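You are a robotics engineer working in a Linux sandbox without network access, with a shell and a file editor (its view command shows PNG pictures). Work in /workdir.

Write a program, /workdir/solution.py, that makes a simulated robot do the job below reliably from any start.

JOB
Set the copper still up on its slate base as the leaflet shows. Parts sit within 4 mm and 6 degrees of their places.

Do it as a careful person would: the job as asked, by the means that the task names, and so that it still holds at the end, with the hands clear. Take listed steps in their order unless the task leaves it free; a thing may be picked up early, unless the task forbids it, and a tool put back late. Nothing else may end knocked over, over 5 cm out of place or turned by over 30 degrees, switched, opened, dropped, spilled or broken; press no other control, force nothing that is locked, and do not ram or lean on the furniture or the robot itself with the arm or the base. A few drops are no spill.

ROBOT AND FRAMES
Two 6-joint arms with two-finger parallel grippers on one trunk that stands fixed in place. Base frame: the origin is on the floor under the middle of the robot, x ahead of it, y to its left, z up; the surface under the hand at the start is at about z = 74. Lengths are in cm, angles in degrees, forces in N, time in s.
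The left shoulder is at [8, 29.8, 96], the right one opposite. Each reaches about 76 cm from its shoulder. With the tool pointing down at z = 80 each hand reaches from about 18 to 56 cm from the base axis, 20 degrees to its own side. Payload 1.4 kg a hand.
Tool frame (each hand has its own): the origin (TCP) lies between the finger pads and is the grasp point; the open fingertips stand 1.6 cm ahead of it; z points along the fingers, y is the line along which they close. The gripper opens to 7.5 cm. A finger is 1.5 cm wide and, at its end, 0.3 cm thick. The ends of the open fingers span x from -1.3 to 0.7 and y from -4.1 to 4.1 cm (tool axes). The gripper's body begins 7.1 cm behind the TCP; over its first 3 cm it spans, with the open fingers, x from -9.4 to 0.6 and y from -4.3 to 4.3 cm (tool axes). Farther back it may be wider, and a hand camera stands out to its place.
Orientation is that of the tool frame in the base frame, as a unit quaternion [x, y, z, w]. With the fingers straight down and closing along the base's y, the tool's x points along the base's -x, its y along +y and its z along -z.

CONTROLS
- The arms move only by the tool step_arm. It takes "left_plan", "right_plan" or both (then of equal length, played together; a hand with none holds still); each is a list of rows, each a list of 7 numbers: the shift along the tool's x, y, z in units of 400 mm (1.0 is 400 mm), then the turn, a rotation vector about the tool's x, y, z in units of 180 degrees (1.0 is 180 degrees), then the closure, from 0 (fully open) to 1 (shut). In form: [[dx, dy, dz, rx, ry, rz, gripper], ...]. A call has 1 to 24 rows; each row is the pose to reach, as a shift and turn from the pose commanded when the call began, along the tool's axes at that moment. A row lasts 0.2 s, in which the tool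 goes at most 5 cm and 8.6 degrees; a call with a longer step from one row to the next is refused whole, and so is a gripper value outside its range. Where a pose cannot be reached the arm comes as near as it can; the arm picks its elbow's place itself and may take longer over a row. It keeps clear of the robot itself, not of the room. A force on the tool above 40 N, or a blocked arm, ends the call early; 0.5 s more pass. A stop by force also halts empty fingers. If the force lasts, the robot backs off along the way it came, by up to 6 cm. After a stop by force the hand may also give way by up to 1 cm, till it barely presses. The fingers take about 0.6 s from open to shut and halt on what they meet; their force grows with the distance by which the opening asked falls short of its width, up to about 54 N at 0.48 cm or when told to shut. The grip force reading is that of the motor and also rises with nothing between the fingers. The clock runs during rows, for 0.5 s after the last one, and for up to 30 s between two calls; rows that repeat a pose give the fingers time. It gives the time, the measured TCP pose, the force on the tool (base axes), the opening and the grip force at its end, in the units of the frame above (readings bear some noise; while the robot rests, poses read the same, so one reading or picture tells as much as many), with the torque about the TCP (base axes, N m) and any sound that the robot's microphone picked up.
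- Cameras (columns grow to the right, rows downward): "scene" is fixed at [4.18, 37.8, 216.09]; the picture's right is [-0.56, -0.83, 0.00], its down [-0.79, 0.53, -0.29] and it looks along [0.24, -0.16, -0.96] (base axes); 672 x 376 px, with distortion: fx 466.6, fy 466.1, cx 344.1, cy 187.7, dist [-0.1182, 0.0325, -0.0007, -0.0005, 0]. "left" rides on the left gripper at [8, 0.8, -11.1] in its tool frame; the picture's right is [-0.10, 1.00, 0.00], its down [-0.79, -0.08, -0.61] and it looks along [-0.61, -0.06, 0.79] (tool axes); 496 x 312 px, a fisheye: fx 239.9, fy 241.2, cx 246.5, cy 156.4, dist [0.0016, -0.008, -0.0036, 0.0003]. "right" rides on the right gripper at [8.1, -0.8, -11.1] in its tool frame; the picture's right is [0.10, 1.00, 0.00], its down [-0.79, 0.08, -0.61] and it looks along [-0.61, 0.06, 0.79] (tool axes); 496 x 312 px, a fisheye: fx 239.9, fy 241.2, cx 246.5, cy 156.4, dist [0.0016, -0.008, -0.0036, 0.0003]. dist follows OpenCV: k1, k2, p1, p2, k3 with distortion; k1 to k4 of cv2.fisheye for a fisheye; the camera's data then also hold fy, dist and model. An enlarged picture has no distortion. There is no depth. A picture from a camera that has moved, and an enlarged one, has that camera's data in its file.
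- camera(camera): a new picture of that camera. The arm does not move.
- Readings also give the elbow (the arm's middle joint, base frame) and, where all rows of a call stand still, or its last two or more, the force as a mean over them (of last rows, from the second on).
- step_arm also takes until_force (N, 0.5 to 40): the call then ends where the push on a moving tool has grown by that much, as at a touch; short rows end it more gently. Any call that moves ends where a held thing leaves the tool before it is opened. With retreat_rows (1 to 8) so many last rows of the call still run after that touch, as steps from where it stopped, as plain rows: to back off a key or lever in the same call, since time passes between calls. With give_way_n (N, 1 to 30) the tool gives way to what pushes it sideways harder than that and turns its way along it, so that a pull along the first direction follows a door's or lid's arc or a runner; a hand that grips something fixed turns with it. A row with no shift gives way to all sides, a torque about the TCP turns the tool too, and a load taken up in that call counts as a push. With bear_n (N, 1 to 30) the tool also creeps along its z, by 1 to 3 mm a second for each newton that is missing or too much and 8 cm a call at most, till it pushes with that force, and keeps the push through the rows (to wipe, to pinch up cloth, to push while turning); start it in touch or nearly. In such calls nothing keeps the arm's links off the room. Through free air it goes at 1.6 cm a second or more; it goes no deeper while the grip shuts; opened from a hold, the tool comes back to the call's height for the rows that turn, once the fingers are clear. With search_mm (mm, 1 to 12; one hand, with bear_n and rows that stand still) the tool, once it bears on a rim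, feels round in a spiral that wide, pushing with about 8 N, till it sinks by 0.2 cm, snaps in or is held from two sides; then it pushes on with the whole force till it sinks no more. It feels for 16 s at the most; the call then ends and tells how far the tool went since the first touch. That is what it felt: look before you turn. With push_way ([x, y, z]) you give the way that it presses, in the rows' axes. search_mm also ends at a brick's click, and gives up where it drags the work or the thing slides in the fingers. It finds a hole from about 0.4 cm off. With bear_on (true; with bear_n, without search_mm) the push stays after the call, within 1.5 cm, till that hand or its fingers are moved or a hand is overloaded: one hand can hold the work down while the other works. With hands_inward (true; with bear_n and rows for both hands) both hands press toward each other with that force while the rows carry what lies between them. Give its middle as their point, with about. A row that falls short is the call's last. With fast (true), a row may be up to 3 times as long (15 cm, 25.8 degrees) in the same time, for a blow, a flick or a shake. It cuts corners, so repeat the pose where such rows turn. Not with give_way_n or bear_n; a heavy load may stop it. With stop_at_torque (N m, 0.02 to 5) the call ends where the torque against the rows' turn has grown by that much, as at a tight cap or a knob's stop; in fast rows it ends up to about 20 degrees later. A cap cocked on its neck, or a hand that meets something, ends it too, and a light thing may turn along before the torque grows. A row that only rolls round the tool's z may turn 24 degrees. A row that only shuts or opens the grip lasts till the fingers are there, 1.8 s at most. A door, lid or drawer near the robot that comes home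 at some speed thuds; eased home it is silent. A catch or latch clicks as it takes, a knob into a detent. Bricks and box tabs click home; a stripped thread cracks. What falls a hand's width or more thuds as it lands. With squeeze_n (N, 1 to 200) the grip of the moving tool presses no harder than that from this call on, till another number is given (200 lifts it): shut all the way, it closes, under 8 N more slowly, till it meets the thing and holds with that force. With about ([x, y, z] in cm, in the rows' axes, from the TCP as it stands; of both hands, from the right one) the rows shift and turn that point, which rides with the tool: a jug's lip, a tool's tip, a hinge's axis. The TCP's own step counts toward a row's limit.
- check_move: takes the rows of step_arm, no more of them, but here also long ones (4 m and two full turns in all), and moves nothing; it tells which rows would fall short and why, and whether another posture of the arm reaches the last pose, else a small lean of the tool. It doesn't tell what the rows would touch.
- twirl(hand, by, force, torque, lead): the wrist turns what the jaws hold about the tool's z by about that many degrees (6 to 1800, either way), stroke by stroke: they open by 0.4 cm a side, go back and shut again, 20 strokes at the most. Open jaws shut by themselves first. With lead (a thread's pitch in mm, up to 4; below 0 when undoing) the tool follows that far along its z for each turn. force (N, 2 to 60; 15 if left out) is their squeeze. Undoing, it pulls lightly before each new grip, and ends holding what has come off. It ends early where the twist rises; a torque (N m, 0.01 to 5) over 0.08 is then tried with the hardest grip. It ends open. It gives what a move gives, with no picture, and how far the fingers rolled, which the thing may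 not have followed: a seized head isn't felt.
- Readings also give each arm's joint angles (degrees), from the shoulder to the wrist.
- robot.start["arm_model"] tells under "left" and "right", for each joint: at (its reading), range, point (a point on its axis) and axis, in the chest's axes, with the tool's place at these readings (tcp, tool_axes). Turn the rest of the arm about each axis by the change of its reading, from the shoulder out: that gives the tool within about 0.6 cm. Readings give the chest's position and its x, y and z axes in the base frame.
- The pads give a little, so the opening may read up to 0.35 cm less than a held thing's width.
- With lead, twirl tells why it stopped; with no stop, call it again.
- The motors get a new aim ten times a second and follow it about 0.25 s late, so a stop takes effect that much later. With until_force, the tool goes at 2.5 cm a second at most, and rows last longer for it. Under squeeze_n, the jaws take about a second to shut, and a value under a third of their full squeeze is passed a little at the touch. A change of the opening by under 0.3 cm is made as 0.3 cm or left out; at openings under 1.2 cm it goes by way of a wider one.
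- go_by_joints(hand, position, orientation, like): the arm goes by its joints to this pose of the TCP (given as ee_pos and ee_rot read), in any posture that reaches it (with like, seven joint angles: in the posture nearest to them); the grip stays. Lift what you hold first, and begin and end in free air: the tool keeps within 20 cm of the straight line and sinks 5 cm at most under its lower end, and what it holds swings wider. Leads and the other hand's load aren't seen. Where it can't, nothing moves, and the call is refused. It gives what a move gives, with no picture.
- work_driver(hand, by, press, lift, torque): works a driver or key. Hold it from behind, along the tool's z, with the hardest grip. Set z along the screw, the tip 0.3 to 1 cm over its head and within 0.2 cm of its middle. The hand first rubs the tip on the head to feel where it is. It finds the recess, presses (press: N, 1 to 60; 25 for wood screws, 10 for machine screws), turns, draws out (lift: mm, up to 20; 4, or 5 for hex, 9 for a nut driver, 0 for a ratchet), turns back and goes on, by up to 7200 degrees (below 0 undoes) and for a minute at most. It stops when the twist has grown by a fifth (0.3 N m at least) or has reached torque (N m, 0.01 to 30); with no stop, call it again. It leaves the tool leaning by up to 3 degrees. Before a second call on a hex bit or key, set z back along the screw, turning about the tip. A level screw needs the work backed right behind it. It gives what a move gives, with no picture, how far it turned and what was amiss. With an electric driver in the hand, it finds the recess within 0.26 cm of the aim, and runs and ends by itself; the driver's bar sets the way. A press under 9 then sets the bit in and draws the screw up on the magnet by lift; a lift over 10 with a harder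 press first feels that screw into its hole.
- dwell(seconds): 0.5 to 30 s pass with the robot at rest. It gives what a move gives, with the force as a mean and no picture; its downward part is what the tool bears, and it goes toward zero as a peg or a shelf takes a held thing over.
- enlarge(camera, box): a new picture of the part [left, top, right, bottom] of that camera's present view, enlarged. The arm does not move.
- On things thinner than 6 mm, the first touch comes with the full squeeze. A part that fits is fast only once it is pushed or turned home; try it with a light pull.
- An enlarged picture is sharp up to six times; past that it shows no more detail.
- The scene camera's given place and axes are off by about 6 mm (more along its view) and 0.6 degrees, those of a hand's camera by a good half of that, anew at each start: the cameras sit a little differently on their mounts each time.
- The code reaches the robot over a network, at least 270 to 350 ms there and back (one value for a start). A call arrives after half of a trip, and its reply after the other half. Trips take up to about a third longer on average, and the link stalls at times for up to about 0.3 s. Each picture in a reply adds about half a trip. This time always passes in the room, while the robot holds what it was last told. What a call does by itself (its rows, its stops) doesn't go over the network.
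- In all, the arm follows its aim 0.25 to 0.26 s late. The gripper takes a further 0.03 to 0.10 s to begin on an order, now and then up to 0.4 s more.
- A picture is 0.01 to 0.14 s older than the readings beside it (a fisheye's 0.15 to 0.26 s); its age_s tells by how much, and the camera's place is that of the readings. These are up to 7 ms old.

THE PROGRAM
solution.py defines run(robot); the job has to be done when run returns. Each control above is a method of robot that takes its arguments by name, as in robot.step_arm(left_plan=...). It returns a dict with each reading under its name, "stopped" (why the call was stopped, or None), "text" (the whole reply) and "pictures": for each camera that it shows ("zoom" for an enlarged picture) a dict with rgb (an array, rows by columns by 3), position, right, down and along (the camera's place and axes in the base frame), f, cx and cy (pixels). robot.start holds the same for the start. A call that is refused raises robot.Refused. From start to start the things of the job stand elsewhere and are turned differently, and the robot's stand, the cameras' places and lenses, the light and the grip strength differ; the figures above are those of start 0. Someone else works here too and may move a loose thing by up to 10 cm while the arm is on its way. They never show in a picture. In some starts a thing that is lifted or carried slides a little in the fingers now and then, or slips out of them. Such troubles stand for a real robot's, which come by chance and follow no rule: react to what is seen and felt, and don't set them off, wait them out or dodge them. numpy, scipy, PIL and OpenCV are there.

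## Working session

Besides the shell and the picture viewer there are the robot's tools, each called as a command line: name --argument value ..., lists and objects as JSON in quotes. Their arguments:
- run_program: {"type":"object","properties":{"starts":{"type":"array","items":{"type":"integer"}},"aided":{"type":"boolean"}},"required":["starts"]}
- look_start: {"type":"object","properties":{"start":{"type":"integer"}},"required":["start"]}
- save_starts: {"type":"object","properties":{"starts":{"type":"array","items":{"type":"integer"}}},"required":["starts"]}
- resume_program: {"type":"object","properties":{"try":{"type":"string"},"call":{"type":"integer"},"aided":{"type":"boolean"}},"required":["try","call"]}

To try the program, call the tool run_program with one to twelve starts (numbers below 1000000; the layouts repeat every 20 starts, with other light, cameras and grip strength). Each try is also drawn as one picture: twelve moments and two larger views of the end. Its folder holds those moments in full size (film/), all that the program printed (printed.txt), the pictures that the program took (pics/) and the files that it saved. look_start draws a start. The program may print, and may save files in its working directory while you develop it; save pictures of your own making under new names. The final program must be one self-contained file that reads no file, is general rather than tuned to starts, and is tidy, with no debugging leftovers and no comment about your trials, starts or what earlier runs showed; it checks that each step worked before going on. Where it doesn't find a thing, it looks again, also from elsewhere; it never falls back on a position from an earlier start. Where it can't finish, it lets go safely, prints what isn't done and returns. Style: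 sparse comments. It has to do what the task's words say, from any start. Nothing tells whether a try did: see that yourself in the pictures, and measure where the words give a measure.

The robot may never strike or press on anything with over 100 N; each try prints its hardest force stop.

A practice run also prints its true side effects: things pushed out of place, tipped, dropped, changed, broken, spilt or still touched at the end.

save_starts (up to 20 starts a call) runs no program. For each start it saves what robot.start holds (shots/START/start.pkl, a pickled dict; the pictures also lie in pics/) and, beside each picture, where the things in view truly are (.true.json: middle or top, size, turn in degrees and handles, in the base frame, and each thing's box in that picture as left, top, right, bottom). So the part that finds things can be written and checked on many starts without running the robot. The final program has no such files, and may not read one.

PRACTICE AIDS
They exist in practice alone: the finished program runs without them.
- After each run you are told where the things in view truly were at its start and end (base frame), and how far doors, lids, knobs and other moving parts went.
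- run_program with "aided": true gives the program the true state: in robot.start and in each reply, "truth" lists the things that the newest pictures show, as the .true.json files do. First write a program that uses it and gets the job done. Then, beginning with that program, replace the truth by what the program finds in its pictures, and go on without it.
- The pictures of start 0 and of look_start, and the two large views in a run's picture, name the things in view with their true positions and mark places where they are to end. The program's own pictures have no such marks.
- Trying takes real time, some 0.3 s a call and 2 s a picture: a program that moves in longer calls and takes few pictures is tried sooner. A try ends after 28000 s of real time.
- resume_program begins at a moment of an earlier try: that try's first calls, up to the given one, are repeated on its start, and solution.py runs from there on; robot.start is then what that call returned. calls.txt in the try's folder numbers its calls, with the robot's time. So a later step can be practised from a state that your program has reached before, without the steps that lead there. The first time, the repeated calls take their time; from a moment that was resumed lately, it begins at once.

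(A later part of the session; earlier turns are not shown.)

```bash
cd /workdir; ls; wc -l src/*; ls dev; cat dev/build.sh; cat dev/sub.py
```

```text
dev
pics
runs
shots
solution.py
src
start0
  122 src/a_kin.py
  164 src/b_solids.py
  142 src/c_match.py
  171 src/d_parts.py
  248 src/e_belief.py
   88 src/f_room.py
  175 src/g_see.py
  236 src/h_find.py
  191 src/i_plan.py
  217 src/j_move.py
  229 src/k_job.py
 1983 total
a.png
an1.py
an2.py
an3.py
b.png
b1.pkl
b1.py
b2.py
b3.py
build.sh
c.png
c1.py
col.py
dry.sh
e1.py
e2.py
e3.py
e4.py
e5.py
e6.py
e7.py
e8.py
e9.py
f1.pkl
f1.py
f2.py
f3.py
fake.py
fd1.py
fd2.py
fd3.py
fing.py
fk7.py
fk8.py
flips.py
geo.py
h1.py
h2.py
k1.py
k2.py
k3.pkl
k3.py
kin.py
km.py
leaf.png
leaf.py
lf.py
lg.py
mv.py
names.py
ops.py
ov.py
ov0.png
ov1.png
ov2.png
ov3.png
p1.py
p2.py
pl.py
pl2.py
pl3.py
plot.py
r13.py
reach.py
rec.py
rect.py
refilter.py
refine.py
replay.py
scale.py
shapes0.py
sheet.py
slide.py
src_v14
src_v16
src_v17
sub.py
sum.sh
sv.py
t.py
vis.py
x0.py
#!/bin/bash
# build.sh last_module_letter extra files...   (no extra files: final build, all dev lines dropped)
cd /workdir/src; last=$1; shift
if [ $# -gt 0 ]; then pat='^(from|import) .*  # dev$'; else pat='  # dev$'; fi
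(for f in [a-$last]_*.py; do grep -Ev "$pat" $f; done; for f in "$@"; do echo; echo; grep -Ev "$pat" /workdir/dev/$f; done) > /workdir/solution.py
python3 -c "import ast;ast.parse(open('/workdir/solution.py').read())" && wc -l /workdir/solution.py
def sub(p,*pairs):
    p='/workdir/src/'+p; s=open(p).read()
    for a,b in pairs:
        assert s.count(a)==1,(p,a,s.count(a))
        s=s.replace(a,b)
    open(p,'w').write(s)
```

```bash
cd /workdir; cat src/a_kin.py src/b_solids.py src/c_match.py
```

```text
"""Sets up the copper still: finds the parts by their outlines and seats each under camera guidance."""
from contextlib import suppress
from functools import cached_property, lru_cache

import cv2
import numpy as np
from scipy.spatial import ConvexHull
from scipy.spatial.transform import Rotation

cv2.setNumThreads(1)
rad = np.radians
norm = np.linalg.norm
UP = np.array([0.0, 0.0, 1.0])
TABLE = 74.0
HOOK = []  # dev
def note(*a): [h(*a) for h in HOOK]  # dev


# ---------------------------------------------------------------- poses (4 x 4, cm)

def unit(v):
    v = np.asarray(v, float)
    return v / np.maximum(norm(v, axis=-1, keepdims=True), 1e-12)


def shift(v):
    v = np.asarray(v, float)
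    T = np.zeros(v.shape[:-1] + (4, 4)) + np.eye(4)
    T[..., :3, 3] = v
    return T


def turn(axis, angle):
    T = shift(np.zeros(np.shape(angle) + (3,)))
    j, k = (axis + 1) % 3, (axis + 2) % 3
    T[..., j, j] = T[..., k, k] = np.cos(angle)
    T[..., k, j] = np.sin(angle)
    T[..., j, k] = -np.sin(angle)
    return T


def pose(R, p):
    T = shift(p)
    T[..., :3, :3] = R
    return T


def inv(T):
    R = np.swapaxes(T[..., :3, :3], -1, -2)
    return pose(R, -(R @ T[..., :3, 3:])[..., 0])


def apply(T, points):
    return np.asarray(points, float) @ np.swapaxes(T[..., :3, :3], -1, -2) + (T[..., None, :3, 3] if T.ndim > 2 else T[:3, 3])


def nudge(T, twist):
    """T turned about its own origin by twist[:3] and shifted by twist[3:], both in the outer axes."""
    twist = np.asarray(twist, float)
    return pose(Rotation.from_rotvec(twist[..., :3]).as_matrix() @ T[..., :3, :3], T[..., :3, 3] + twist[..., 3:])


def gap(A, B):
    """The twist that nudges A onto B."""
    R = B[..., :3, :3] @ np.swapaxes(A[..., :3, :3], -1, -2)
    return np.concatenate([Rotation.from_matrix(R).as_rotvec(), B[..., :3, 3] - A[..., :3, 3]], -1)


def spin_of(T):
    """The turn about z that is nearest to T's."""
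    return turn(2, np.arctan2(T[1, 0], T[0, 0]))


def angle(a, b):
    return np.degrees(np.arccos(np.clip((unit(a) * unit(b)).sum(-1), -1, 1)))


# ---------------------------------------------------------------- arm kinematics

SIDE = {"left": 1.0, "right": -1.0}
UPPER, FORE, FORE_UP, LINK = 26.4, np.hypot(24.5, 6.0), np.arctan2(6.0, 24.5), 7.4
WRIST = np.array([-4.4, 0.0, -16.63])
FLIP = np.diag([-1.0, 1.0, -1.0, 1.0])
Q_LO = rad([-140, -88, 14, -88, -88, -118])
Q_HI = rad([140, 118, 175, 88, 88, 118])


def aim(heading, tilt):
    """The tool leaning by tilt from straight down toward heading, its fingers closing level."""
    return turn(2, heading) @ turn(1, -np.asarray(tilt, float)) @ FLIP


def links(side, q):
    """Shoulder, elbow and the two wrist joints, and the pitch of the link between these."""
    a, q2, q4, q5 = np.moveaxis(q, -1, 0)[:4]
    fore = q2 + q4 - np.pi / 2
    pitch = fore + q5 - np.pi / 2
    r = np.cumsum([2 + 0 * a, UPPER * np.sin(q2), FORE * np.cos(FORE_UP - fore), -LINK * np.sin(pitch)], 0)
    z = np.cumsum([96 + 0 * a, UPPER * np.cos(q2), FORE * np.sin(FORE_UP - fore), -LINK * np.cos(pitch)], 0)
    return np.stack([6 + r * np.cos(a), 30 * side + r * np.sin(a), z], -1), pitch


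def fk(side, q):
    points, pitch = links(side, q)
    R = turn(2, q[..., 0]) @ turn(1, pitch) @ turn(0, q[..., 4]) @ turn(2, q[..., 5]) @ FLIP
    return shift(points[3]) @ R @ shift(-WRIST)


def ik(side, T):
    """Joints for a tool pose, and the stretch (cm) that is left in the arm."""
    w = T[..., :3, 3] + T[..., :3, :3] @ WRIST - [6, 30 * side, 96]
    a = np.arctan2(w[..., 1], w[..., 0])
    M = turn(2, -a) @ T @ FLIP
    pitch = np.arctan2(M[..., 0, 2], M[..., 2, 2])
    r = np.hypot(w[..., 0], w[..., 1]) - 2 + LINK * np.sin(pitch)
    z = w[..., 2] + LINK * np.cos(pitch)
    d = np.hypot(r, z)
    bend = np.arccos(np.clip((d * d - UPPER ** 2 - FORE ** 2) / (2 * UPPER * FORE), -1, 1))
    q2 = np.arctan2(r, z) - np.arctan2(FORE * np.sin(bend), UPPER + FORE * np.cos(bend))
    q4 = bend + FORE_UP
    return np.stack([a, q2, q4, pitch - q2 - q4 + np.pi, -np.arcsin(np.clip(M[..., 1, 2], -1, 1)),
                     np.arctan2(M[..., 1, 0], M[..., 1, 1])], -1), UPPER + FORE - d
from a_kin import *  # dev


# ---------------------------------------------------------------- solids
# outline() lists points on the edges seen from an eye, each as place, tangent and outward direction.
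# hits() tells which of the rays from P to P + D pass through the solid. skin() lists points on it.

def spread(lengths, step):
    """Even samples along several stretches: the index of each sample's stretch, and its fraction of it."""
    n = (np.asarray(lengths) / step + 0.6).astype(int)
    k = np.repeat(np.arange(len(n)), n)
    return k, (np.arange(len(k)) - (np.cumsum(n) - n)[k] + 0.5) / n[k]


class Lathe:
    """Turned about z; the closed profile of radii and heights runs anticlockwise."""

    def __init__(self, *profile, at=(0, 0, 0)):
        self.at = np.array(at, float)
        self.p = np.reshape(profile, (-1, 2)).astype(float)
        self.d = np.roll(self.p, -1, 0) - self.p
        self.n = unit(self.d[:, ::-1] * [1, -1])
        self.n[np.abs(self.n[:, 0]) < 1e-4, 0] = 1e-4
        self.c = (self.n * self.p).sum(1)
        a = np.arange(16)[:, None] * np.pi / 8
        r, z = self.p.T
        self.corners = np.stack([r * np.cos(a), r * np.sin(a), z + 0 * a], -1).reshape(-1, 3) + self.at

    def outline(self, eye, step):
        eye = eye - self.at
        rho = max(np.hypot(*eye[:2]), 1e-6)
        k, t = spread(2 * np.pi * self.p[:, 0], step)
        a, p, m, n = 2 * np.pi * t, self.p[k], self.n[k - 1], self.n[k]
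        sight = np.column_stack([rho * np.cos(a), eye[2] + 0 * a]) - p
        front = 1 * ((m * sight).sum(1) > 0) + ((n * sight).sum(1) > 0)
        keep = np.where(front == 1, m[:, 0] * n[:, 1] > m[:, 1] * n[:, 0], (front == 2) & ((m * n).sum(1) < 0.8))
        circles = np.column_stack([a, p, 0 * p, unit(m + n), 1 + 0 * a])[keep]
        cos = (self.c - self.n[:, 1] * eye[2]) / (self.n[:, 0] * rho)
        k, t = spread(norm(self.d, axis=1) * (np.abs(cos) < 1) * (self.n[:, 0] > 0), step)
        sides = np.column_stack([np.arccos(cos[k].clip(-1, 1)), self.p[k] + t[:, None] * self.d[k], unit(self.d[k]), self.n[k], 0 * t])
        a, r, z, tr, tz, nr, nz, level = np.vstack([circles, sides, sides * ([-1] + 7 * [1])]).T
        a = a + np.arctan2(eye[1], eye[0])
        c, s = np.cos(a), np.sin(a)
        return np.column_stack([np.column_stack([r * c, r * s, z]) + self.at,
                                tr * c - level * s, tr * s + level * c, tz, nr * c, nr * s, nz])

    def hits(self, P, D):
        P = P - self.at
        nr, nz = self.n[:, :1], self.n[:, 1:]
        e, g = self.c[:, None] - nz * P[:, 2], nz * D[:, 2]
        pp, pd, dd = (P[:, :2] ** 2).sum(1), (P[:, :2] * D[:, :2]).sum(1), (D[:, :2] ** 2).sum(1)
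        A, B, C = nr ** 2 * dd - g * g + 1e-14, nr ** 2 * pd + e * g, nr ** 2 * pp - e * e
        disc = B * B - A * C
        t = (-B + np.sqrt(np.maximum(disc, 0)) * np.array([1, -1])[:, None, None]) / A
        r = np.sqrt(np.maximum(pp + t * (2 * pd + t * dd), 0)) - self.p[:, :1]
        z = P[:, 2] + t * D[:, 2] - self.p[:, 1:]
        s = r * self.d[:, :1] + z * self.d[:, 1:]
        ok = (disc > 0) & (t > 0) & (t < 1) & (s >= 0) & (s <= (self.d ** 2).sum(1)[:, None])
        return (ok & (np.abs(r * nr + z * nz) < 0.01)).any((0, 1))

    def skin(self, step):
        k, t = spread(norm(self.d, axis=1), step)
        p = np.vstack([self.p, self.p[k] + t[:, None] * self.d[k]])
        k, t = spread(2 * np.pi * p[:, 0], step)
        return np.column_stack([p[k, 0] * np.cos(2 * np.pi * t), p[k, 0] * np.sin(2 * np.pi * t), p[k, 1]]) + self.at


class Hull:
    """The convex solid around some corners."""

    def __init__(self, corners):
        self.corners = np.array(corners, float)
        hull = ConvexHull(self.corners)
        normals = hull.equations[:, :3]
        self.planes = np.unique(hull.equations.round(6), axis=0)
        self.a, self.b, self.m, self.n = np.swapaxes(
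            [(*self.corners[np.delete(hull.simplices[i], k)], normals[i], normals[j])
             for i, near in enumerate(hull.neighbors) for k, j in enumerate(near)
             if i < j and normals[i] @ normals[j] < 0.999], 0, 1)

    def outline(self, eye, step):
        front = 1 * ((self.m * (eye - self.a)).sum(1) > 0) + ((self.n * (eye - self.a)).sum(1) > 0)
        keep = (front == 1) | ((front == 2) & ((self.m * self.n).sum(1) < 0.5))
        d = self.b - self.a
        k, t = spread(norm(d, axis=1) * keep, step)
        return np.hstack([self.a[k] + t[:, None] * d[k], unit(d)[k], unit(self.m + self.n)[k]])

    def hits(self, P, D):
        rate = D @ self.planes[:, :3].T + 1e-12
        t = -(P @ self.planes[:, :3].T + self.planes[:, 3]) / rate
        return np.where(rate < 0, t, 0).max(1).clip(0) < np.where(rate > 0, t, 1).min(1).clip(None, 1)

    def skin(self, step):
        k, t = spread(norm(self.b - self.a, axis=1), step)
        return np.vstack([self.corners, self.a[k] + t[:, None] * (self.b - self.a)[k]])

    def distance(self, P):
        return (self.planes[:, :3].astype(np.float32) @ P.T + self.planes[:, 3:].astype(np.float32)).max(0)


class Tube:
    """A round tube along a polyline."""

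    def __init__(self, points, radius):
        p = np.array(points, float).reshape(-1, 3)
        self.a, self.d, self.r = p[:-1], np.diff(p, axis=0), radius
        self.s = np.r_[0, np.cumsum(norm(self.d, axis=1))]
        self.corners = (p[:, None] + radius * np.vstack([np.eye(3), -np.eye(3)])).reshape(-1, 3)

    def outline(self, eye, step):
        s = spread(self.s[-1:], step)[1] * self.s[-1]
        k = np.searchsorted(self.s, s) - 1
        T = unit(self.d[k])
        P = self.a[k] + T * (s - self.s[k])[:, None]
        out = unit(np.cross(T, eye - P))
        return np.vstack([np.hstack([P + self.r * o, T, o]) for o in (out, -out)])

    def hits(self, P, D):
        dd, aa, ad = (D * D).sum(1)[:, None], (self.d ** 2).sum(1), D @ self.d.T
        wd = (P * D).sum(1)[:, None] - D @ self.a.T
        wa = P @ self.d.T - (self.a * self.d).sum(1)
        ww = (P * P).sum(1)[:, None] - 2 * P @ self.a.T + (self.a ** 2).sum(1)
        s = ((wa * dd - wd * ad) / (aa * dd - ad * ad + 1e-9)).clip(0, 1)
        t = ((s * ad - wd) / dd).clip(0, 1)
        return (ww + t * t * dd + s * s * aa + 2 * (t * wd - s * wa - s * t * ad) < self.r ** 2).any(1)

    def skin(self, step):
        return np.vstack([self.outline(np.array(eye), step)[:, :3] for eye in ([0, 0, 99], [0, 99, 0], [0, 99, 99], [0, -99, 99])])


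def box(x, y, z, yaw=0.0):
    return Hull(apply(turn(2, rad(yaw)), [[a, b, c] for a in x for b in y for c in z]))


def thinned(points, step):
    return points[np.unique((points / step).round(), axis=0, return_index=True)[1]]


class Shape:
    """Some solids that move as one."""

    def __init__(self, *solids):
        self.solids = solids
        self.corners = np.vstack([s.corners for s in solids])
        self.low, self.high = self.corners.min(0), self.corners.max(0)
        self.middle = (self.low + self.high) / 2
        self.radius = norm(self.corners - self.middle, axis=1).max()

    @cached_property
    def skin(self):
        return thinned(np.vstack([s.skin(0.4) for s in self.solids]), 0.4)

    def hides(self, points, eye):
        points = points + 0.1 * unit(eye - points)
        D = eye - points
        t = (((self.middle - points) * D).sum(1) / (D * D).sum(1)).clip(0, 1)
        hidden = norm(points + t[:, None] * D - self.middle, axis=1) < self.radius
        if hidden.any():
            hidden[hidden] = np.any([s.hits(points[hidden], D[hidden]) for s in self.solids], 0)
        return hidden

    def outline(self, eye, step):
        rows = np.vstack([s.outline(eye, step) for s in self.solids])
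        return rows[~self.hides(rows[:, :3] + 0.03 * rows[:, 6:], eye)]
from b_solids import *  # dev


# ---------------------------------------------------------------- matching shapes to pictures
# Poses here are in the camera's axes; blockers are (shape, pose) pairs that may stand in front.

OPPONENT = np.array([[0.33, 0.6, 0.3], [0.33, -0.6, 0.3], [0.33, 0.0, -0.6]], np.float32)


def sample(image, at):
    at = np.asarray(at, np.float32)
    return cv2.remap(image, at.reshape(len(at), -1, 2), None, cv2.INTER_LINEAR).reshape(at.shape[:-1] + image.shape[2:])


def doubled(n):
    return np.column_stack([n[:, 0] ** 2 - n[:, 1] ** 2, 2 * n[:, 0] * n[:, 1]])


class Match:
    """A fitted pose, with how much of the outline the picture bears out and the normal equations there."""

    def __init__(self, T, score=0.0, count=0, H=None, b=None):
        self.T, self.score, self.count, self.H, self.b = T, score, count, H, b


class Picture:
    def __init__(self, shot):
        self.rgb = shot["rgb"].astype(np.float32)
        self.f, self.centre = shot["f"], np.array([shot["cx"], shot["cy"]])
        self.size = np.array(self.rgb.shape[1::-1])
        self.levels = {}

    def edges(self, level):
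        """The squared gradient with its angle doubled, and the value that counts as a faint edge."""
        if level not in self.levels:
            tone = self.rgb @ OPPONENT
            for _ in range(level):
                tone = cv2.pyrDown(tone)
            tone = cv2.GaussianBlur(tone, (0, 0), 0.6 if level else 0.9)
            gx, gy = (cv2.Scharr(tone, cv2.CV_32F, *d, scale=1 / 32) for d in ((1, 0), (0, 1)))
            field = np.dstack([(gx * gx - gy * gy).sum(2), 2 * (gx * gy).sum(2)])
            self.levels[level] = field, np.clip(8 * np.median(norm(field[::3, ::3], axis=2)), 2 + 2 * level, 12)
        return self.levels[level]

    def project(self, X):
        return X[..., :2] / np.maximum(X[..., 2:], 0.1) * self.f + self.centre

    def shows(self, X, blockers, border=3):
        u = self.project(X)
        ok = ((u > border) & (u < self.size - 1 - border)).all(1) & (X[:, 2] > 1)
        for shape, T in blockers:
            back = inv(T)
            ok[ok] = ~shape.hides(apply(back, X[ok]), back[:3, 3])
        return ok

    def scale(self, shape, T):
        return self.f / max(apply(T, shape.middle)[2], 5)

    def contour(self, shape, T, blockers, step):
        """The visible outline: pixels, their normals, and how a twist moves them along these."""
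        rows = shape.outline(inv(T)[:3, 3], step / self.scale(shape, T))
        X, t = apply(T, rows[:, :3]), rows[:, 3:6] @ T[:3, :3].T
        ok = self.shows(X + 0.03 * rows[:, 6:] @ T[:3, :3].T, blockers)
        X, t = X[ok], t[ok]
        n = unit(t[:, :2] * X[:, 2:] - X[:, :2] * t[:, 2:])[:, ::-1] * [1, -1]
        g = np.column_stack([n, -(n * X[:, :2]).sum(1) / X[:, 2]]) * self.f / X[:, 2:]
        return self.project(X), n, np.hstack([np.cross(X - T[:3, 3], g), g])

    def crossings(self, u, n, reach, level):
        """Offsets and strengths of the clearest edges along each normal."""
        field, faint = self.edges(level)
        s = np.arange(-int(reach / 2 ** level) - 2, int(reach / 2 ** level) + 3)
        at = u[:, None] / 2 ** level + s[:, None] * n[:, None]
        along = 1.5 * n[:, None, ::-1] * [1, -1]
        m = sum(sample(field, at + k * along) for k in (-1, 0, 1)) / 3
        m = np.sqrt(np.maximum((m * doubled(n)[:, None]).sum(2), 0))
        a, b, c = m[:, :-2], m[:, 1:-1], m[:, 2:]
        strength = ((b >= a) & (b > c)) * b * b / (b * b + faint)
        offset = (s[1:-1] + np.clip(0.5 * (a - c) / (a - 2 * b + c - 1e-6), -1, 1)) * 2 ** level
        best = np.argsort(-strength, 1)[:, :6]
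        return np.take_along_axis(offset, best, 1), np.take_along_axis(strength, best, 1)

    def slide(self, u, n, spread_px, level, count):
        """The shifts at which an outline lies best on the picture's edges."""
        field, faint = self.edges(level)
        u, reach = u / 2 ** level, int(min(3 * spread_px, self.size[0]) / 2 ** level) + 2
        low = np.floor(u.min(0)).astype(int)
        w, h = np.ceil(u.max(0)).astype(int) - low + 1
        template = np.zeros((h, w, 2), np.float32)
        np.add.at(template, tuple((np.round(u).astype(int) - low).T[::-1]), doubled(n) / len(u))
        crop = cv2.warpAffine(field, np.column_stack([np.eye(2), reach - low]), (int(w + 2 * reach), int(h + 2 * reach)))
        crop = cv2.GaussianBlur(crop / (norm(crop, axis=2, keepdims=True) + 3 * faint).astype(np.float32), (0, 0), 0.8)
        d = np.mgrid[-reach:reach + 1, -reach:reach + 1][::-1].transpose(1, 2, 0) * 2 ** level
        score = cv2.matchTemplate(crop, template, cv2.TM_CCORR) - 0.008 * ((d / spread_px) ** 2).sum(2)
        peaks = (score >= cv2.dilate(score, np.ones((5, 5)))) & (score >= score.max() - 0.25 * abs(score.max()))
        return d[peaks][np.argsort(-score[peaks])[:count]]

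    def polish(self, shape, T, guess, stiffness, blockers, step, widths, level, starts):
        """Draws the outline onto the edges within ever narrower widths, from several starting twists."""
        u, n, J = self.contour(shape, T, blockers, step)
        if len(u) < 12:
            return Match(T)
        offset, strength = self.crossings(u, n, 2.5 * widths[0] + np.abs(J @ starts.T).max(), level)
        off, x = gap(guess, T), starts.copy()
        worth = min(1, 40 / len(u))
        for width in widths:
            r = offset - (x @ J.T)[..., None]
            k = strength * np.exp(-0.5 * (r / width) ** 2)
            total = k.sum(2)
            w = total / (total + 0.15) * worth / width ** 2
            H = np.einsum("hn,ni,nj->hij", w, J, J, optimize=True)
            b = (w * (k * offset).sum(2) / (total + 1e-9)) @ J
            x = np.linalg.solve(H + stiffness, (b - stiffness @ off)[..., None])[..., 0]
        r = offset - (x @ J.T)[..., None]
        score = (strength * np.exp(-0.5 * (r / (1.3 * width)) ** 2)).max(2).mean(1)
        best = np.argmax(score - 0.004 * (((x + off) @ stiffness) * (x + off)).sum(1))
        return Match(nudge(T, x[best]), score[best], len(u) * step, H[best], b[best] - H[best] @ x[best])

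    def fit(self, shape, guess, cov, blockers=(), tries=2):
        scale = self.scale(shape, guess)
        size = scale * shape.radius
        step = np.clip(min(size, 250) / 22, 2.5, 8)
        u, n, J = self.contour(shape, guess, blockers, step)
        if len(u) < 12:
            return Match(guess)
        stiffness = np.linalg.inv(cov + 1e-8 * np.eye(6))
        doubt = np.sqrt(np.percentile(((J @ cov) * J).sum(1), 90))
        level = int(np.clip(np.log2(max(min(size / 22, doubt), 1)), 0, 3))
        middle = apply(guess, shape.middle)
        shifts = self.slide(u, n, doubt, level, tries) if doubt > 2 else [(0, 0)]
        ray = np.r_[0, 0, 0, unit(middle)]
        depths = np.linspace(-1, 1, 5)[:, None] * ray * min(1.5 * np.sqrt(ray @ cov @ ray), 0.1 * norm(middle))
        fine = np.hypot(0.6, 0.012 * scale)
        coarse = max(np.clip(doubt, 0, size / 25), 1.3 * fine)
        found = []
        for du, dv in shifts:
            m = Match(nudge(guess, [0, 0, 0, du / scale, dv / scale, 0]))
            for widths, lev, starts in ((np.geomspace(coarse, max(coarse / 2.5, fine), 7), max(level - 1, 0), depths),
                                        (np.geomspace(max(coarse / 2.5, 1.5 * fine), fine, 6), 0, np.zeros((1, 6)))):
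                m = self.polish(shape, m.T, guess, stiffness, blockers, step, widths, lev, starts)
            found.append(m)
        return max(found, key=lambda m: m.score - 0.004 * gap(guess, m.T) @ stiffness @ gap(guess, m.T))
```

```bash
cd /workdir; cat src/d_parts.py src/e_belief.py
```

```text
from c_match import *  # dev


# ---------------------------------------------------------------- the kit
# Each part's origin is the middle of its foot.

def slab():
    return Hull(np.vstack([box((a - 13, 13 - a), (b - 6, 6 - b), (.15 + c, 1.8 - c)).corners for a, b, c in .13 * (1 - np.eye(3))]))


def ring(r, x):
    return Lathe(r, 1.8, 2.48, 1.8, 2.48, 2.35, 2.4, 2.5, r + .15, 2.5, r, 2.35, at=(x, 0, 0))


def tripod(h):
    return Shape(Lathe(2.72, 0, 2.96, 0, 2.96, .8, 2.59, .8, 2.59, .08),
                 Lathe(2.34, h - .9, 2.96, h - .9, 2.96, h, 2.49, h, 2.34, h - .15),
                 *[box((2.62, 2.92), (-.42, .42), (.8, h - .9), yaw) for yaw in (30, 150, 270)])


def knob(foot, z):
    return Lathe(0, foot, .25, foot, .25, z - 1.2, .54, z - 1.2, .65, z - 1.07, .65, z - .1, .54, z, 0, z)


def helix():
    t = np.linspace(0, 5, 91)
    r = 2.05 * np.minimum(1, np.minimum(t, 5 - t) / 0.34)
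    return Tube(np.column_stack([r * np.cos(2 * np.pi * t), r * np.sin(2 * np.pi * t), 1.93 + 1.03 * t]), 0.29)


def hole(r, x):
    return Lathe(r, 1.9, r + .1, 1.9, r + .1, 1.91, r, 2, at=(x, 0, 0))


def board():
    """The leaflet in strips, so that its slope counts as an obstacle, and the dark panel printed on it."""
    lean = shift([0, -9.65, 0]) @ turn(0, rad(-28))
    strips = [box((-21, 21), (0, .02), z) for z in ((.2, 9.5), (9.5, 18.3), (18.3, 30))] + [box((4.5, 19.3), (-.02, 0), (1.35, 8.1))]
    return Shape(*[Hull(apply(lean, s.corners)) for s in strips])


NECK = np.array([[-5.8, 0, 5.68], [-2.5, 0, 6.29], [2.85, 0, 5.53], [5.9, 0, 3.93], [6.5, 0, 2.9], [6.5, 0, 1.5]])

SHAPES = {
    "base": Shape(slab(), ring(1.88, -6.5), ring(1.68, 6.5)),
    "leaflet": board(),
    "rest": Shape(box((-8.49, 8.49), (-2.2, 2.2), (0, 1.38)), box((-7.89, -5.11), (-1.39, 1.39), (1.38, 4.7))),
    "block": Shape(box((-9.5, 9.5), (-2.8, 2.8), (0, 2)), hole(.56, -7), hole(.37, 0), hole(.32, 7.5)),
    "burner": Shape(Lathe(0, 0, 1.65, 0, 1.77, .12, 1.77, 1.96, 1.57, 2.16, .49, 2.53, .49, 3.03, .32, 3.03, .32, 3.5, 0, 3.6)),
    "bottle": Shape(Lathe(0, 0, 1.52, 0, 1.58, .06, 1.58, 3.47, 1.38, 4.07, .84, 4.45, .84, 5.44, .67, 5.44, .54, 5.27,
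                          .54, 4.19, 0, 4.19)),
    "funnel": Shape(Lathe(.29, 0, .37, 0, .47, .12, .47, 1.07, .89, 1.07, .89, 1.38, 1.79, 2.45, 1.79, 3.27, 1.68, 3.27,
                          1.68, 2.47, .29, .87)),
    "low tripod": tripod(5.4),
    "tall tripod": tripod(9.8),
    "pot": Shape(Lathe(0, 0, 2.14, 0, 2.18, .69, 3.1, .69, 3.87, 1.42, 4.21, 2.48, 4.21, 2.95, 3.87, 4.06, 2.8, 5.18,
                       2.8, 6.37, 2.84, 6.37, 2.84, 6.57, 2.62, 6.57, 2.62, 5.18, 2.22, 5.18, 2.22, .98, 0, .98)),
    "bucket": Shape(Lathe(0, 0, 2.16, 0, 2.2, .67, 2.78, .67, 2.78, 6.76, 2.83, 6.76, 2.83, 6.98, 2.62, 6.98, 2.62, .84, 0, .84)),
    "steam plate": Shape(Lathe(0, 0, 2.44, 0, 2.44, .25, 0, .25), knob(.25, 2.7)),
    "coil": Shape(Lathe(0, 0, .15, 0, .29, .25, .29, 1.61, 1.19, 1.61, 1.19, 1.78, 0, 1.78), helix(),
                  Lathe(0, 7, .29, 7, .84, 7.8, .84, 9.8, .71, 9.8, .56, 9.6, .56, 8.6, 0, 8.6)),
    "column": Shape(Lathe(2.22, 0, 2.37, 0, 2.55, .78, 2.79, .78, 2.79, 5.57, 2.83, 5.57, 2.83, 5.79, 2.62, 5.79,
                          2.62, 2.58, 2.22, 2.58)),
    "basket": Shape(Lathe(0, 0, 2.32, 0, 2.44, .19, 2.44, 2.19, 2.33, 2.19, 2.33, 1.88, 0, 1.88), knob(1.89, 4.52)),
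    "dome": Shape(Lathe(0, 0, 2.38, 0, 2.6, .8, 2.86, .8, 2.95, 1.64, 2.95, 2.14, 2.61, 3.07, 1.82, 3.87, 1.14, 4.33,
                        .85, 4.63, .85, 5.8, .72, 5.8, .55, 5.54, .55, 4.5, 0, 4.5)),
    "pipe": Shape(Lathe(0, 3.3, .48, 3.3, .48, 4.3, .85, 4.3, .85, 4.8, .74, 4.8, .74, 7.2, .43, 7.2, .29, 7.08, .29, 6, 0, 6,
                        at=(-6.5, 0, 0)), Tube(NECK, 0.58),
                  Lathe(0, 0, .48, 0, .48, 1, .84, 1, .84, 1.5, 0, 1.5, at=(6.5, 0, 0))),
    "thermometer": Shape(Lathe(0, 0, .12, 0, .24, .19, .24, 1.39, 1.48, 1.39, 1.6, 1.5, 1.6, 2.59, 1.43, 2.7, 0, 2.7)),
}

# Mean and spread of log(red / green), log(blue / green) and log(green), taken against the table's.
MATERIALS = {
    "table": (0, 0, -.05, .025, .035, .3),
    "slate": (-.07, .17, -.87, .05, .07, .25),
    "wood": (.18, -.2, -.3, .045, .06, .3),
    "copper": (.55, -.38, -.85, .2, .15, .5),
    "brass": (.2, -.63, -.45, .07, .17, .35),
    "blue": (-.2, .67, -.87, .15, .22, .4),
    "iron": (-.01, .04, -1.05, .04, .06, .28),
    "steel": (-.04, .13, -.33, .04, .06, .25),
    "white": (-.035, .125, .12, .035, .045, .22),
    "lavender": (.01, .35, -.85, .07, .15, .3),
}
MADE_OF = {
    "base": "slate iron", "leaflet": "white steel", "rest": "wood", "block": "wood", "burner": "brass", "bottle": "blue",
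    "funnel": "steel slate", "low tripod": "iron slate", "tall tripod": "iron slate", "pot": "copper", "bucket": "copper",
    "steam plate": "copper brass", "coil": "copper brass", "column": "copper", "basket": "lavender steel iron brass",
    "dome": "copper", "pipe": "copper brass", "thermometer": "white",
}

# The turns (degrees) to try for things that don't look the same all round.
YAWS = {"base": range(0, 180, 10), "leaflet": range(-125, -54, 7), "rest": range(0, 360, 12), "block": range(0, 180, 12),
        "pipe": range(0, 360, 10), "low tripod": range(0, 120, 12), "tall tripod": range(0, 120, 12), "coil": range(0, 360, 60)}

# Spots that are lighter than those opposite: the base's labels, and the wood across from the block's wide hole.
MARKS = {"base": [[x + d, y, 1.8] for x in (-6.5, 6.5) for d in np.linspace(-2, 2, 21) for y in (-4, -4.4, -4.8)],
         "block": [[6.8 + x, y, 2] for x in (-.2, 0, .2) for y in (-.25, 0, .25)]}

# In the leaflet's order: what a part sits on, where on that, how far it sinks in from the first touch,
# and how far above its seat it is free to move sideways.
STEPS = {
    "burner": ("base", (-6.5, 0, 1.8), 0.7, 0.7),
    "bottle": ("base", (6.5, 0, 1.8), 0.7, 0.7),
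    "funnel": ("bottle", (0, 0, 4.37), 1.1, 1.1),
    "low tripod": ("base", (-6.5, 0, 1.8), 0.7, 3.6),
    "tall tripod": ("base", (6.5, 0, 1.8), 0.7, 7.8),
    "pot": ("low tripod", (0, 0, 4.7), 0.7, 0.7),
    "bucket": ("tall tripod", (0, 0, 9.1), 0.7, 0.7),
    "steam plate": ("pot", (0, 0, 5.18), 1.4, 1.4),
    "coil": ("bucket", (0, 0, -0.85), 1.7, 7.9),
    "column": ("pot", (0, 0, 5.8), 0.8, 2.1),
    "basket": ("column", (0, 0, 2.58), 3.2, 3.2),
    "dome": ("column", (0, 0, 5.0), 0.8, 1.3),
    "pipe": ("dome", (0, 0, 4.8), 1.0, 1.0),
    "thermometer": ("pipe", (-6.5, 0, 5.8), 1.4, 1.4),
}

STEMS = {"funnel": 1.07, "coil": 1.61, "thermometer": 1.39}

# Heights at which a part can be pinched, each with its width there and a reluctance.
GRIPS = {
    "burner": [(2.1, 3.55, 0)],
    "bottle": [(2.9, 3.2, 0), (5.5, 1.7, 1)],
    "funnel": [(3.0, 3.6, 0)],
    "low tripod": [(5.1, 5.9, 0)],
    "tall tripod": [(9.5, 5.9, 0)],
    "pot": [(6.3, 5.7, 0)],
    "bucket": [(6.0, 5.6, 0)],
    "steam plate": [(2.3, 1.3, 0)],
    "coil": [(9.1, 1.7, 0)],
    "column": [(4.8, 5.6, 0)],
    "basket": [(4.2, 1.3, 0)],
    "dome": [(5.7, 1.7, 0), (2.1, 5.9, 2)],
    "pipe": [(6.3, 1.5, 1)],
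    "thermometer": [(2.35, 3.2, 0), (2.8, 3.2, 1)],
}


# ---------------------------------------------------------------- the hand, in the tool's axes

OPEN = 7.5
PAD = np.array([-0.15, 0.0, 0.8])
FINGER_EDGE = np.array([[.63, 1.5, -3], [.6, .76, -1.15], [.61, .26, 1.56], [.53, 0, 1.6], [-.53, 0, 1.52], [-1.71, 0, .21], [-3.45, 0, -2.5]])
FINGERTIPS = Shape(*[Tube((FINGER_EDGE + [0, OPEN / 2, 0]) * [1, side, 1], 0.0) for side in (1, -1)])


@lru_cache(maxsize=None)
def hand(width, grow=0.0):
    """Two hulls for each finger, then the body and the motor."""
    def blade(way, *rows):
        return Hull([[x + grow * np.sign(x), way * (width / 2 + y), z + grow]
                     for z, back, thick in rows for x in (back, .62) for y in (-grow, thick + grow)])
    kink = (-1.15, -2.6, .76)
    fingers = [blade(way, kink, *rows) for way in (1, -1)
               for rows in ([(1.58, -.53, .27), (.21, -1.71, .52)], [(-4.5, -4.8, 2.1), (-6.4, -4.8, 2.3)])]
    half = max(width / 2 + 2.4, 4.4)
    return Shape(*fingers, box((-9.4, .8), (-half, half), (-10, -6)), box((-7.4, -1.4), (-3, 3), (-19, -10)))


@lru_cache(maxsize=None)
def hand_hulls(side, width):
    lens = apply(shift([8.75, 0.8 * side, -12.05]) @ turn(1, rad(-37.6)), box(*[(-1.15, 1.15)] * 3).corners)
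    return [*hand(width).solids, Hull([*lens, [-1, .5, -12], [-1, -.5, -12], [-1, 0, -13]])]


@lru_cache(maxsize=None)
def hand_points(side, width):
    hulls = hand_hulls(side, width)
    return np.vstack([thinned(np.vstack([s.skin(1.5) for s in hulls[:4]]), 0.5), thinned(np.vstack([s.skin(2.5) for s in hulls[4:]]), 1)])
from d_parts import *  # dev


# ---------------------------------------------------------------- what is known, and how well
# One Kalman filter holds the errors of both arms and the poses of all things.

def carry(origin, to):
    """Turns a twist about one point into the same motion about another."""
    x, y, z = to - origin
    M = np.eye(6)
    M[3:, :3] = [[0, z, -y], [-z, 0, x], [y, -x, 0]]
    return M


def both(T):
    return np.kron(np.eye(2), T[:3, :3])


def doubt(tilt, yaw, level, height):
    return np.array([rad(tilt), rad(tilt), rad(yaw), level, level, height])


class Belief:
    def __init__(self):
        self.P, self.members = np.zeros((0, 0)), []

    def add(self, member, sigma):
        self.members.append(member)
        self.P = np.pad(self.P, (0, len(sigma))) + np.diag(np.r_[np.zeros(len(self.P)), sigma] ** 2)
        return np.arange(len(self.P) - len(sigma), len(self.P))

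    def loosen(self, slots, sigma, keep=1.0):
        self.P[slots] *= keep
        self.P[:, slots] *= keep
        self.P[slots, slots] += np.square(sigma)

    def derive(self, slots, J):
        self.P[slots] = J @ self.P
        self.P[:, slots] = self.P @ J.T

    def tie(self, thing, support, T, sigma):
        """Takes it as known that a thing lies at T in its support's axes."""
        self.correct(lambda: relative(support.frame(), thing.frame()), Match(T, H=np.diag(sigma ** -2.0), b=np.zeros(6)), 0)

    def rows(self, slots, J):
        full = np.zeros((6, len(self.P)))
        full[:, slots] = J
        return full

    def correct(self, predict, match, floor):
        """predict() gives a pose and its derivative by the state; match is the evidence on that pose."""
        total = np.zeros(len(self.P))
        for _ in range(2):
            T, J = predict()
            PJ = self.P @ J.T
            gain = PJ @ np.linalg.inv(np.eye(6) + match.H @ (J @ PJ + floor))
            step = gain @ (match.b + match.H @ (gap(T, match.T) + J @ total)) - total
            total += step
            for member in self.members:
                member.absorb(step[member.slots])
        self.P -= gain @ match.H @ PJ.T
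        self.P = (self.P + self.P.T) / 2


class Thing:
    """Its pose T is in the room's axes, or in the tool's while an arm holds it."""

    def __init__(self, belief, name, shape):
        self.belief, self.name, self.shape = belief, name, shape
        self.T, self.holder, self.known = np.eye(4), None, False
        self.slots = belief.add(self, np.zeros(6))

    def absorb(self, twist):
        self.T = nudge(self.T, twist)

    def put(self, T, sigma):
        self.T, self.holder, self.known = T, None, True
        self.belief.loosen(self.slots, sigma, keep=0)

    def loosen(self, sigma):
        self.belief.loosen(self.slots, sigma)

    def pass_to(self, arm):
        """From now on it goes with this arm, or with the room if there is none."""
        self.T, J = relative(arm.frame(arm.tool), self.frame()) if arm else self.frame()
        self.belief.derive(self.slots, J)
        (arm or self.holder).load, self.holder = arm and self, arm

    @property
    def world(self):
        return self.holder.tool() @ self.T if self.holder else self.T

    @property
    def middle(self):
        return apply(self.world, self.shape.middle)

    def frame(self):
        if not self.holder:
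            return self.T, self.belief.rows(self.slots, np.eye(6))
        tool, J = self.holder.frame(self.holder.tool)
        T = tool @ self.T
        return T, carry(tool[:3, 3], T[:3, 3]) @ J + self.belief.rows(self.slots, both(tool))


def relative(frame, other):
    """The other frame seen from the first, with its derivative by the state."""
    (A, JA), (B, JB) = frame, other
    return inv(A) @ B, both(A).T @ (JB - carry(A[:3, 3], B[:3, 3]) @ JA)


# ---------------------------------------------------------------- arms

PLAY = rad([0.2, 0.2, 0.2, 0.2, 0.25, 0.25])
ERRORS = np.r_[PLAY, rad([1.5, 3, 3, 3, 3, 3]),     # play and zero offset of each joint
               rad([1, 1, 1]), 0.5, 0.5, 0.5,       # the hand's twist in the arm's plane
               0.6, 0.6, 0.6, rad([1, 1]),          # the shoulder's place, sag with reach
               rad([0.4, 0.4, 0.4]), 0.25, 0.25, 0.7]  # the camera on its mount
SHAKE = rad([0.4, 0.0, -0.85, 1.0, 0.75, 0.7])


class Stopped(Exception):
    """A step could not be carried through."""


def camera_pose(shot):
    return pose(Rotation.from_matrix(np.transpose([shot["right"], shot["down"], shot["along"]])).as_matrix(), shot["position"])


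class Arm:
    def __init__(self, robot, belief, name):
        self.robot, self.belief, self.name, self.side = robot, belief, name, SIDE[name]
        self.e = np.zeros(len(ERRORS))
        self.slots = belief.add(self, ERRORS)
        self.q = np.zeros(6)
        self.read(robot.start)
        self.command, self.droop, self.trust = self.reading, np.zeros(6), 0
        self.closure, self.squeeze, self.load, self.span = 0.0, 25.0, None, 0.0
        self.aligned = self.onlooking = False
        self.lens = robot.start["pictures"][name]
        self.mount = inv(self.reading) @ camera_pose(self.lens)

    def read(self, reply):
        self.reading = pose(Rotation.from_quat(reply[self.name + "_ee_rot"]).as_matrix(), reply[self.name + "_ee_pos"])
        before, self.q = self.q, ik(self.side, self.reading)[0]
        self.width = float(np.clip(reply[self.name + "_width"], 0, OPEN))
        keep = 0.95 * np.exp(-np.abs(self.q - before).max() / rad(15))
        self.belief.loosen(self.slots[:6], PLAY * np.sqrt(1 - keep ** 2), keep)
        self.e[:6] *= keep

    def absorb(self, change):
        self.e = self.e + change

    def offsets(self, q, e):
        sag = np.stack([np.sin(q[..., 1]) - 0.5, np.sin(q[..., 1] + q[..., 2]) - 0.8], -1) * e[..., 21:23]
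        return e[..., :6] + e[..., 6:12] + sag @ np.eye(6)[1:3]

    def twist(self, q, e):
        R = turn(2, q[..., 0])[..., :3, :3]
        return np.concatenate([(R @ e[..., 12:15, None])[..., 0], (R @ e[..., 15:18, None])[..., 0] + e[..., 18:21]], -1)

    def tool(self, q=None, e=None):
        """Where the tool truly is at these joint readings."""
        q, e = self.q if q is None else q, self.e if e is None else e
        return nudge(fk(self.side, q + self.offsets(q, e)), self.twist(q, e))

    def camera(self, q=None, e=None):
        return self.tool(q, e) @ self.mount @ nudge(np.eye(4), (self.e if e is None else e)[..., 23:])

    def frame(self, of):
        T = of()
        return T, self.belief.rows(self.slots, gap(T, of(e=self.e + 1e-4 * np.eye(len(self.e)))).T / 1e-4)

    def solve(self, T):
        """The joint readings at which the tool is truly at T, and the room (degrees) left to the nearest limit."""
        q = ik(self.side, T)[0]
        q, stretch = ik(self.side, nudge(T, -self.twist(q - self.offsets(q, self.e), self.e)))
        q = q - self.offsets(q - self.offsets(q, self.e), self.e)
        room = np.degrees(np.minimum(q - Q_LO - rad([0, 0, 12, 0, 0, 0]), Q_HI - q).min(-1))
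        return q, np.minimum(room, (stretch - 0.25) * 8)

    def play(self, Q, **options):
        """Sends the arm through these joint readings, one to a row."""
        poses = fk(self.side, np.asarray(Q) + self.droop)
        for chunk in np.array_split(poses, -(-len(poses) // 24)):
            step = gap(np.eye(4), inv(self.command) @ chunk)
            rows = np.column_stack([step[:, 3:] / 40, step[:, :3] / np.pi, np.full(len(step), self.closure)])
            reply = self.robot.step_arm(**{self.name + "_plan": rows.tolist()}, squeeze_n=self.squeeze, **options)
            self.read(reply)
            self.command = chunk[-1]
            if reply["stopped"]:
                self.command, self.droop = self.reading, np.zeros(6)
                raise Stopped(reply["stopped"])

    @property
    def aimed(self):
        return ik(self.side, self.command)[0] - self.droop

    def rows_to(self, start, goal, pace):
        steps = np.abs(gap(*(fk(self.side, np.linspace(start, goal, 21))[k:k + 20] for k in (0, 1))))
        n = int(30 * max(norm(steps[:, 3:], axis=1).max() / 4.6, norm(steps[:, :3], axis=1).max() / rad(8)) / pace) + 1
        t = np.arange(1, n + 1) / n
        return start + np.outer(t - 0.5 * np.sin(2 * np.pi * t) / (2 * np.pi), goal - start)

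    def eased(self, Q, start=0):
        """The rows from start on, with the shoulder led by its friction and a fading shake of the other joints."""
        Q = np.vstack([Q, np.tile(Q[-1], (6, 1))])
        k = np.arange(len(Q))
        way = Q[-1, 1] - (Q[start - 1, 1] if start else self.q[1])
        reach = norm(fk(self.side, Q[-1])[:2, 3] - [6, 30 * self.side])
        Q[start:-1, 1] += np.tanh(way / rad(0.1)) * rad(0.35 + 0.009 * reach)
        return Q + np.outer((k >= start) * (-1) ** k * np.minimum(1, k[::-1] / 5), SHAKE)

    def follow(self, path, settle=False):
        path = [self.aimed, *path]
        Q = np.vstack([self.rows_to(a, b, 0.7 if self.load else 1) for a, b in zip(path, path[1:])])
        self.trust, self.onlooking = 0, False
        self.play(self.eased(np.vstack([Q, Q[-1:]]), len(Q)) if settle else np.vstack([Q, Q[-1:]]))

    def glide(self, goal, speed=0.5):
        """Moves the tool along a straight line and lets it settle there."""
        start = self.tool(self.aimed)
        twist = gap(start, goal)
        n = int(max(norm(twist[3:]) / speed, norm(twist[:3]) / rad(3))) + 1
        Q, room = self.solve(nudge(start, np.outer(np.arange(1, n + 1) / n, twist)))
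        if room[-1] < -1.5:
            raise Stopped("out of reach")
        self.play(self.eased(Q))

    def learn(self):
        """Notes how far the arm, hanging free, has come to rest off its aim."""
        self.trust = min(self.trust + 1, 3)
        self.droop = self.droop + (self.aimed - self.q).clip(-rad(0.8), rad(0.8)) / (self.trust + 0.5)

    def grip(self, width, squeeze=25.0):
        self.closure, self.squeeze = float(np.clip(1 - width / OPEN, 0, 1)), squeeze
        self.play([self.aimed] * 2)

    def enlarge(self, points):
        """A picture of the part of the camera's view that holds these points."""
        X = apply(inv(self.camera()), points)
        u = unit(X[:, :2]) * np.arctan2(norm(X[:, :2], axis=1), X[:, 2])[:, None] * self.lens["f"]
        u = u + [self.lens["cx"], self.lens["cy"]]
        size = np.array(self.lens["rgb"].shape[1::-1])
        low = np.clip(u.min(0), 0, size - 60)
        high = np.clip(u.max(0), low + 60, size)
        shot = self.robot.enlarge(camera=self.name, box=[int(v) for v in (*low, *high)])["pictures"]["zoom"]
        self.q = ik(self.side, camera_pose(shot) @ inv(self.mount))[0]
        return Picture(shot)
```

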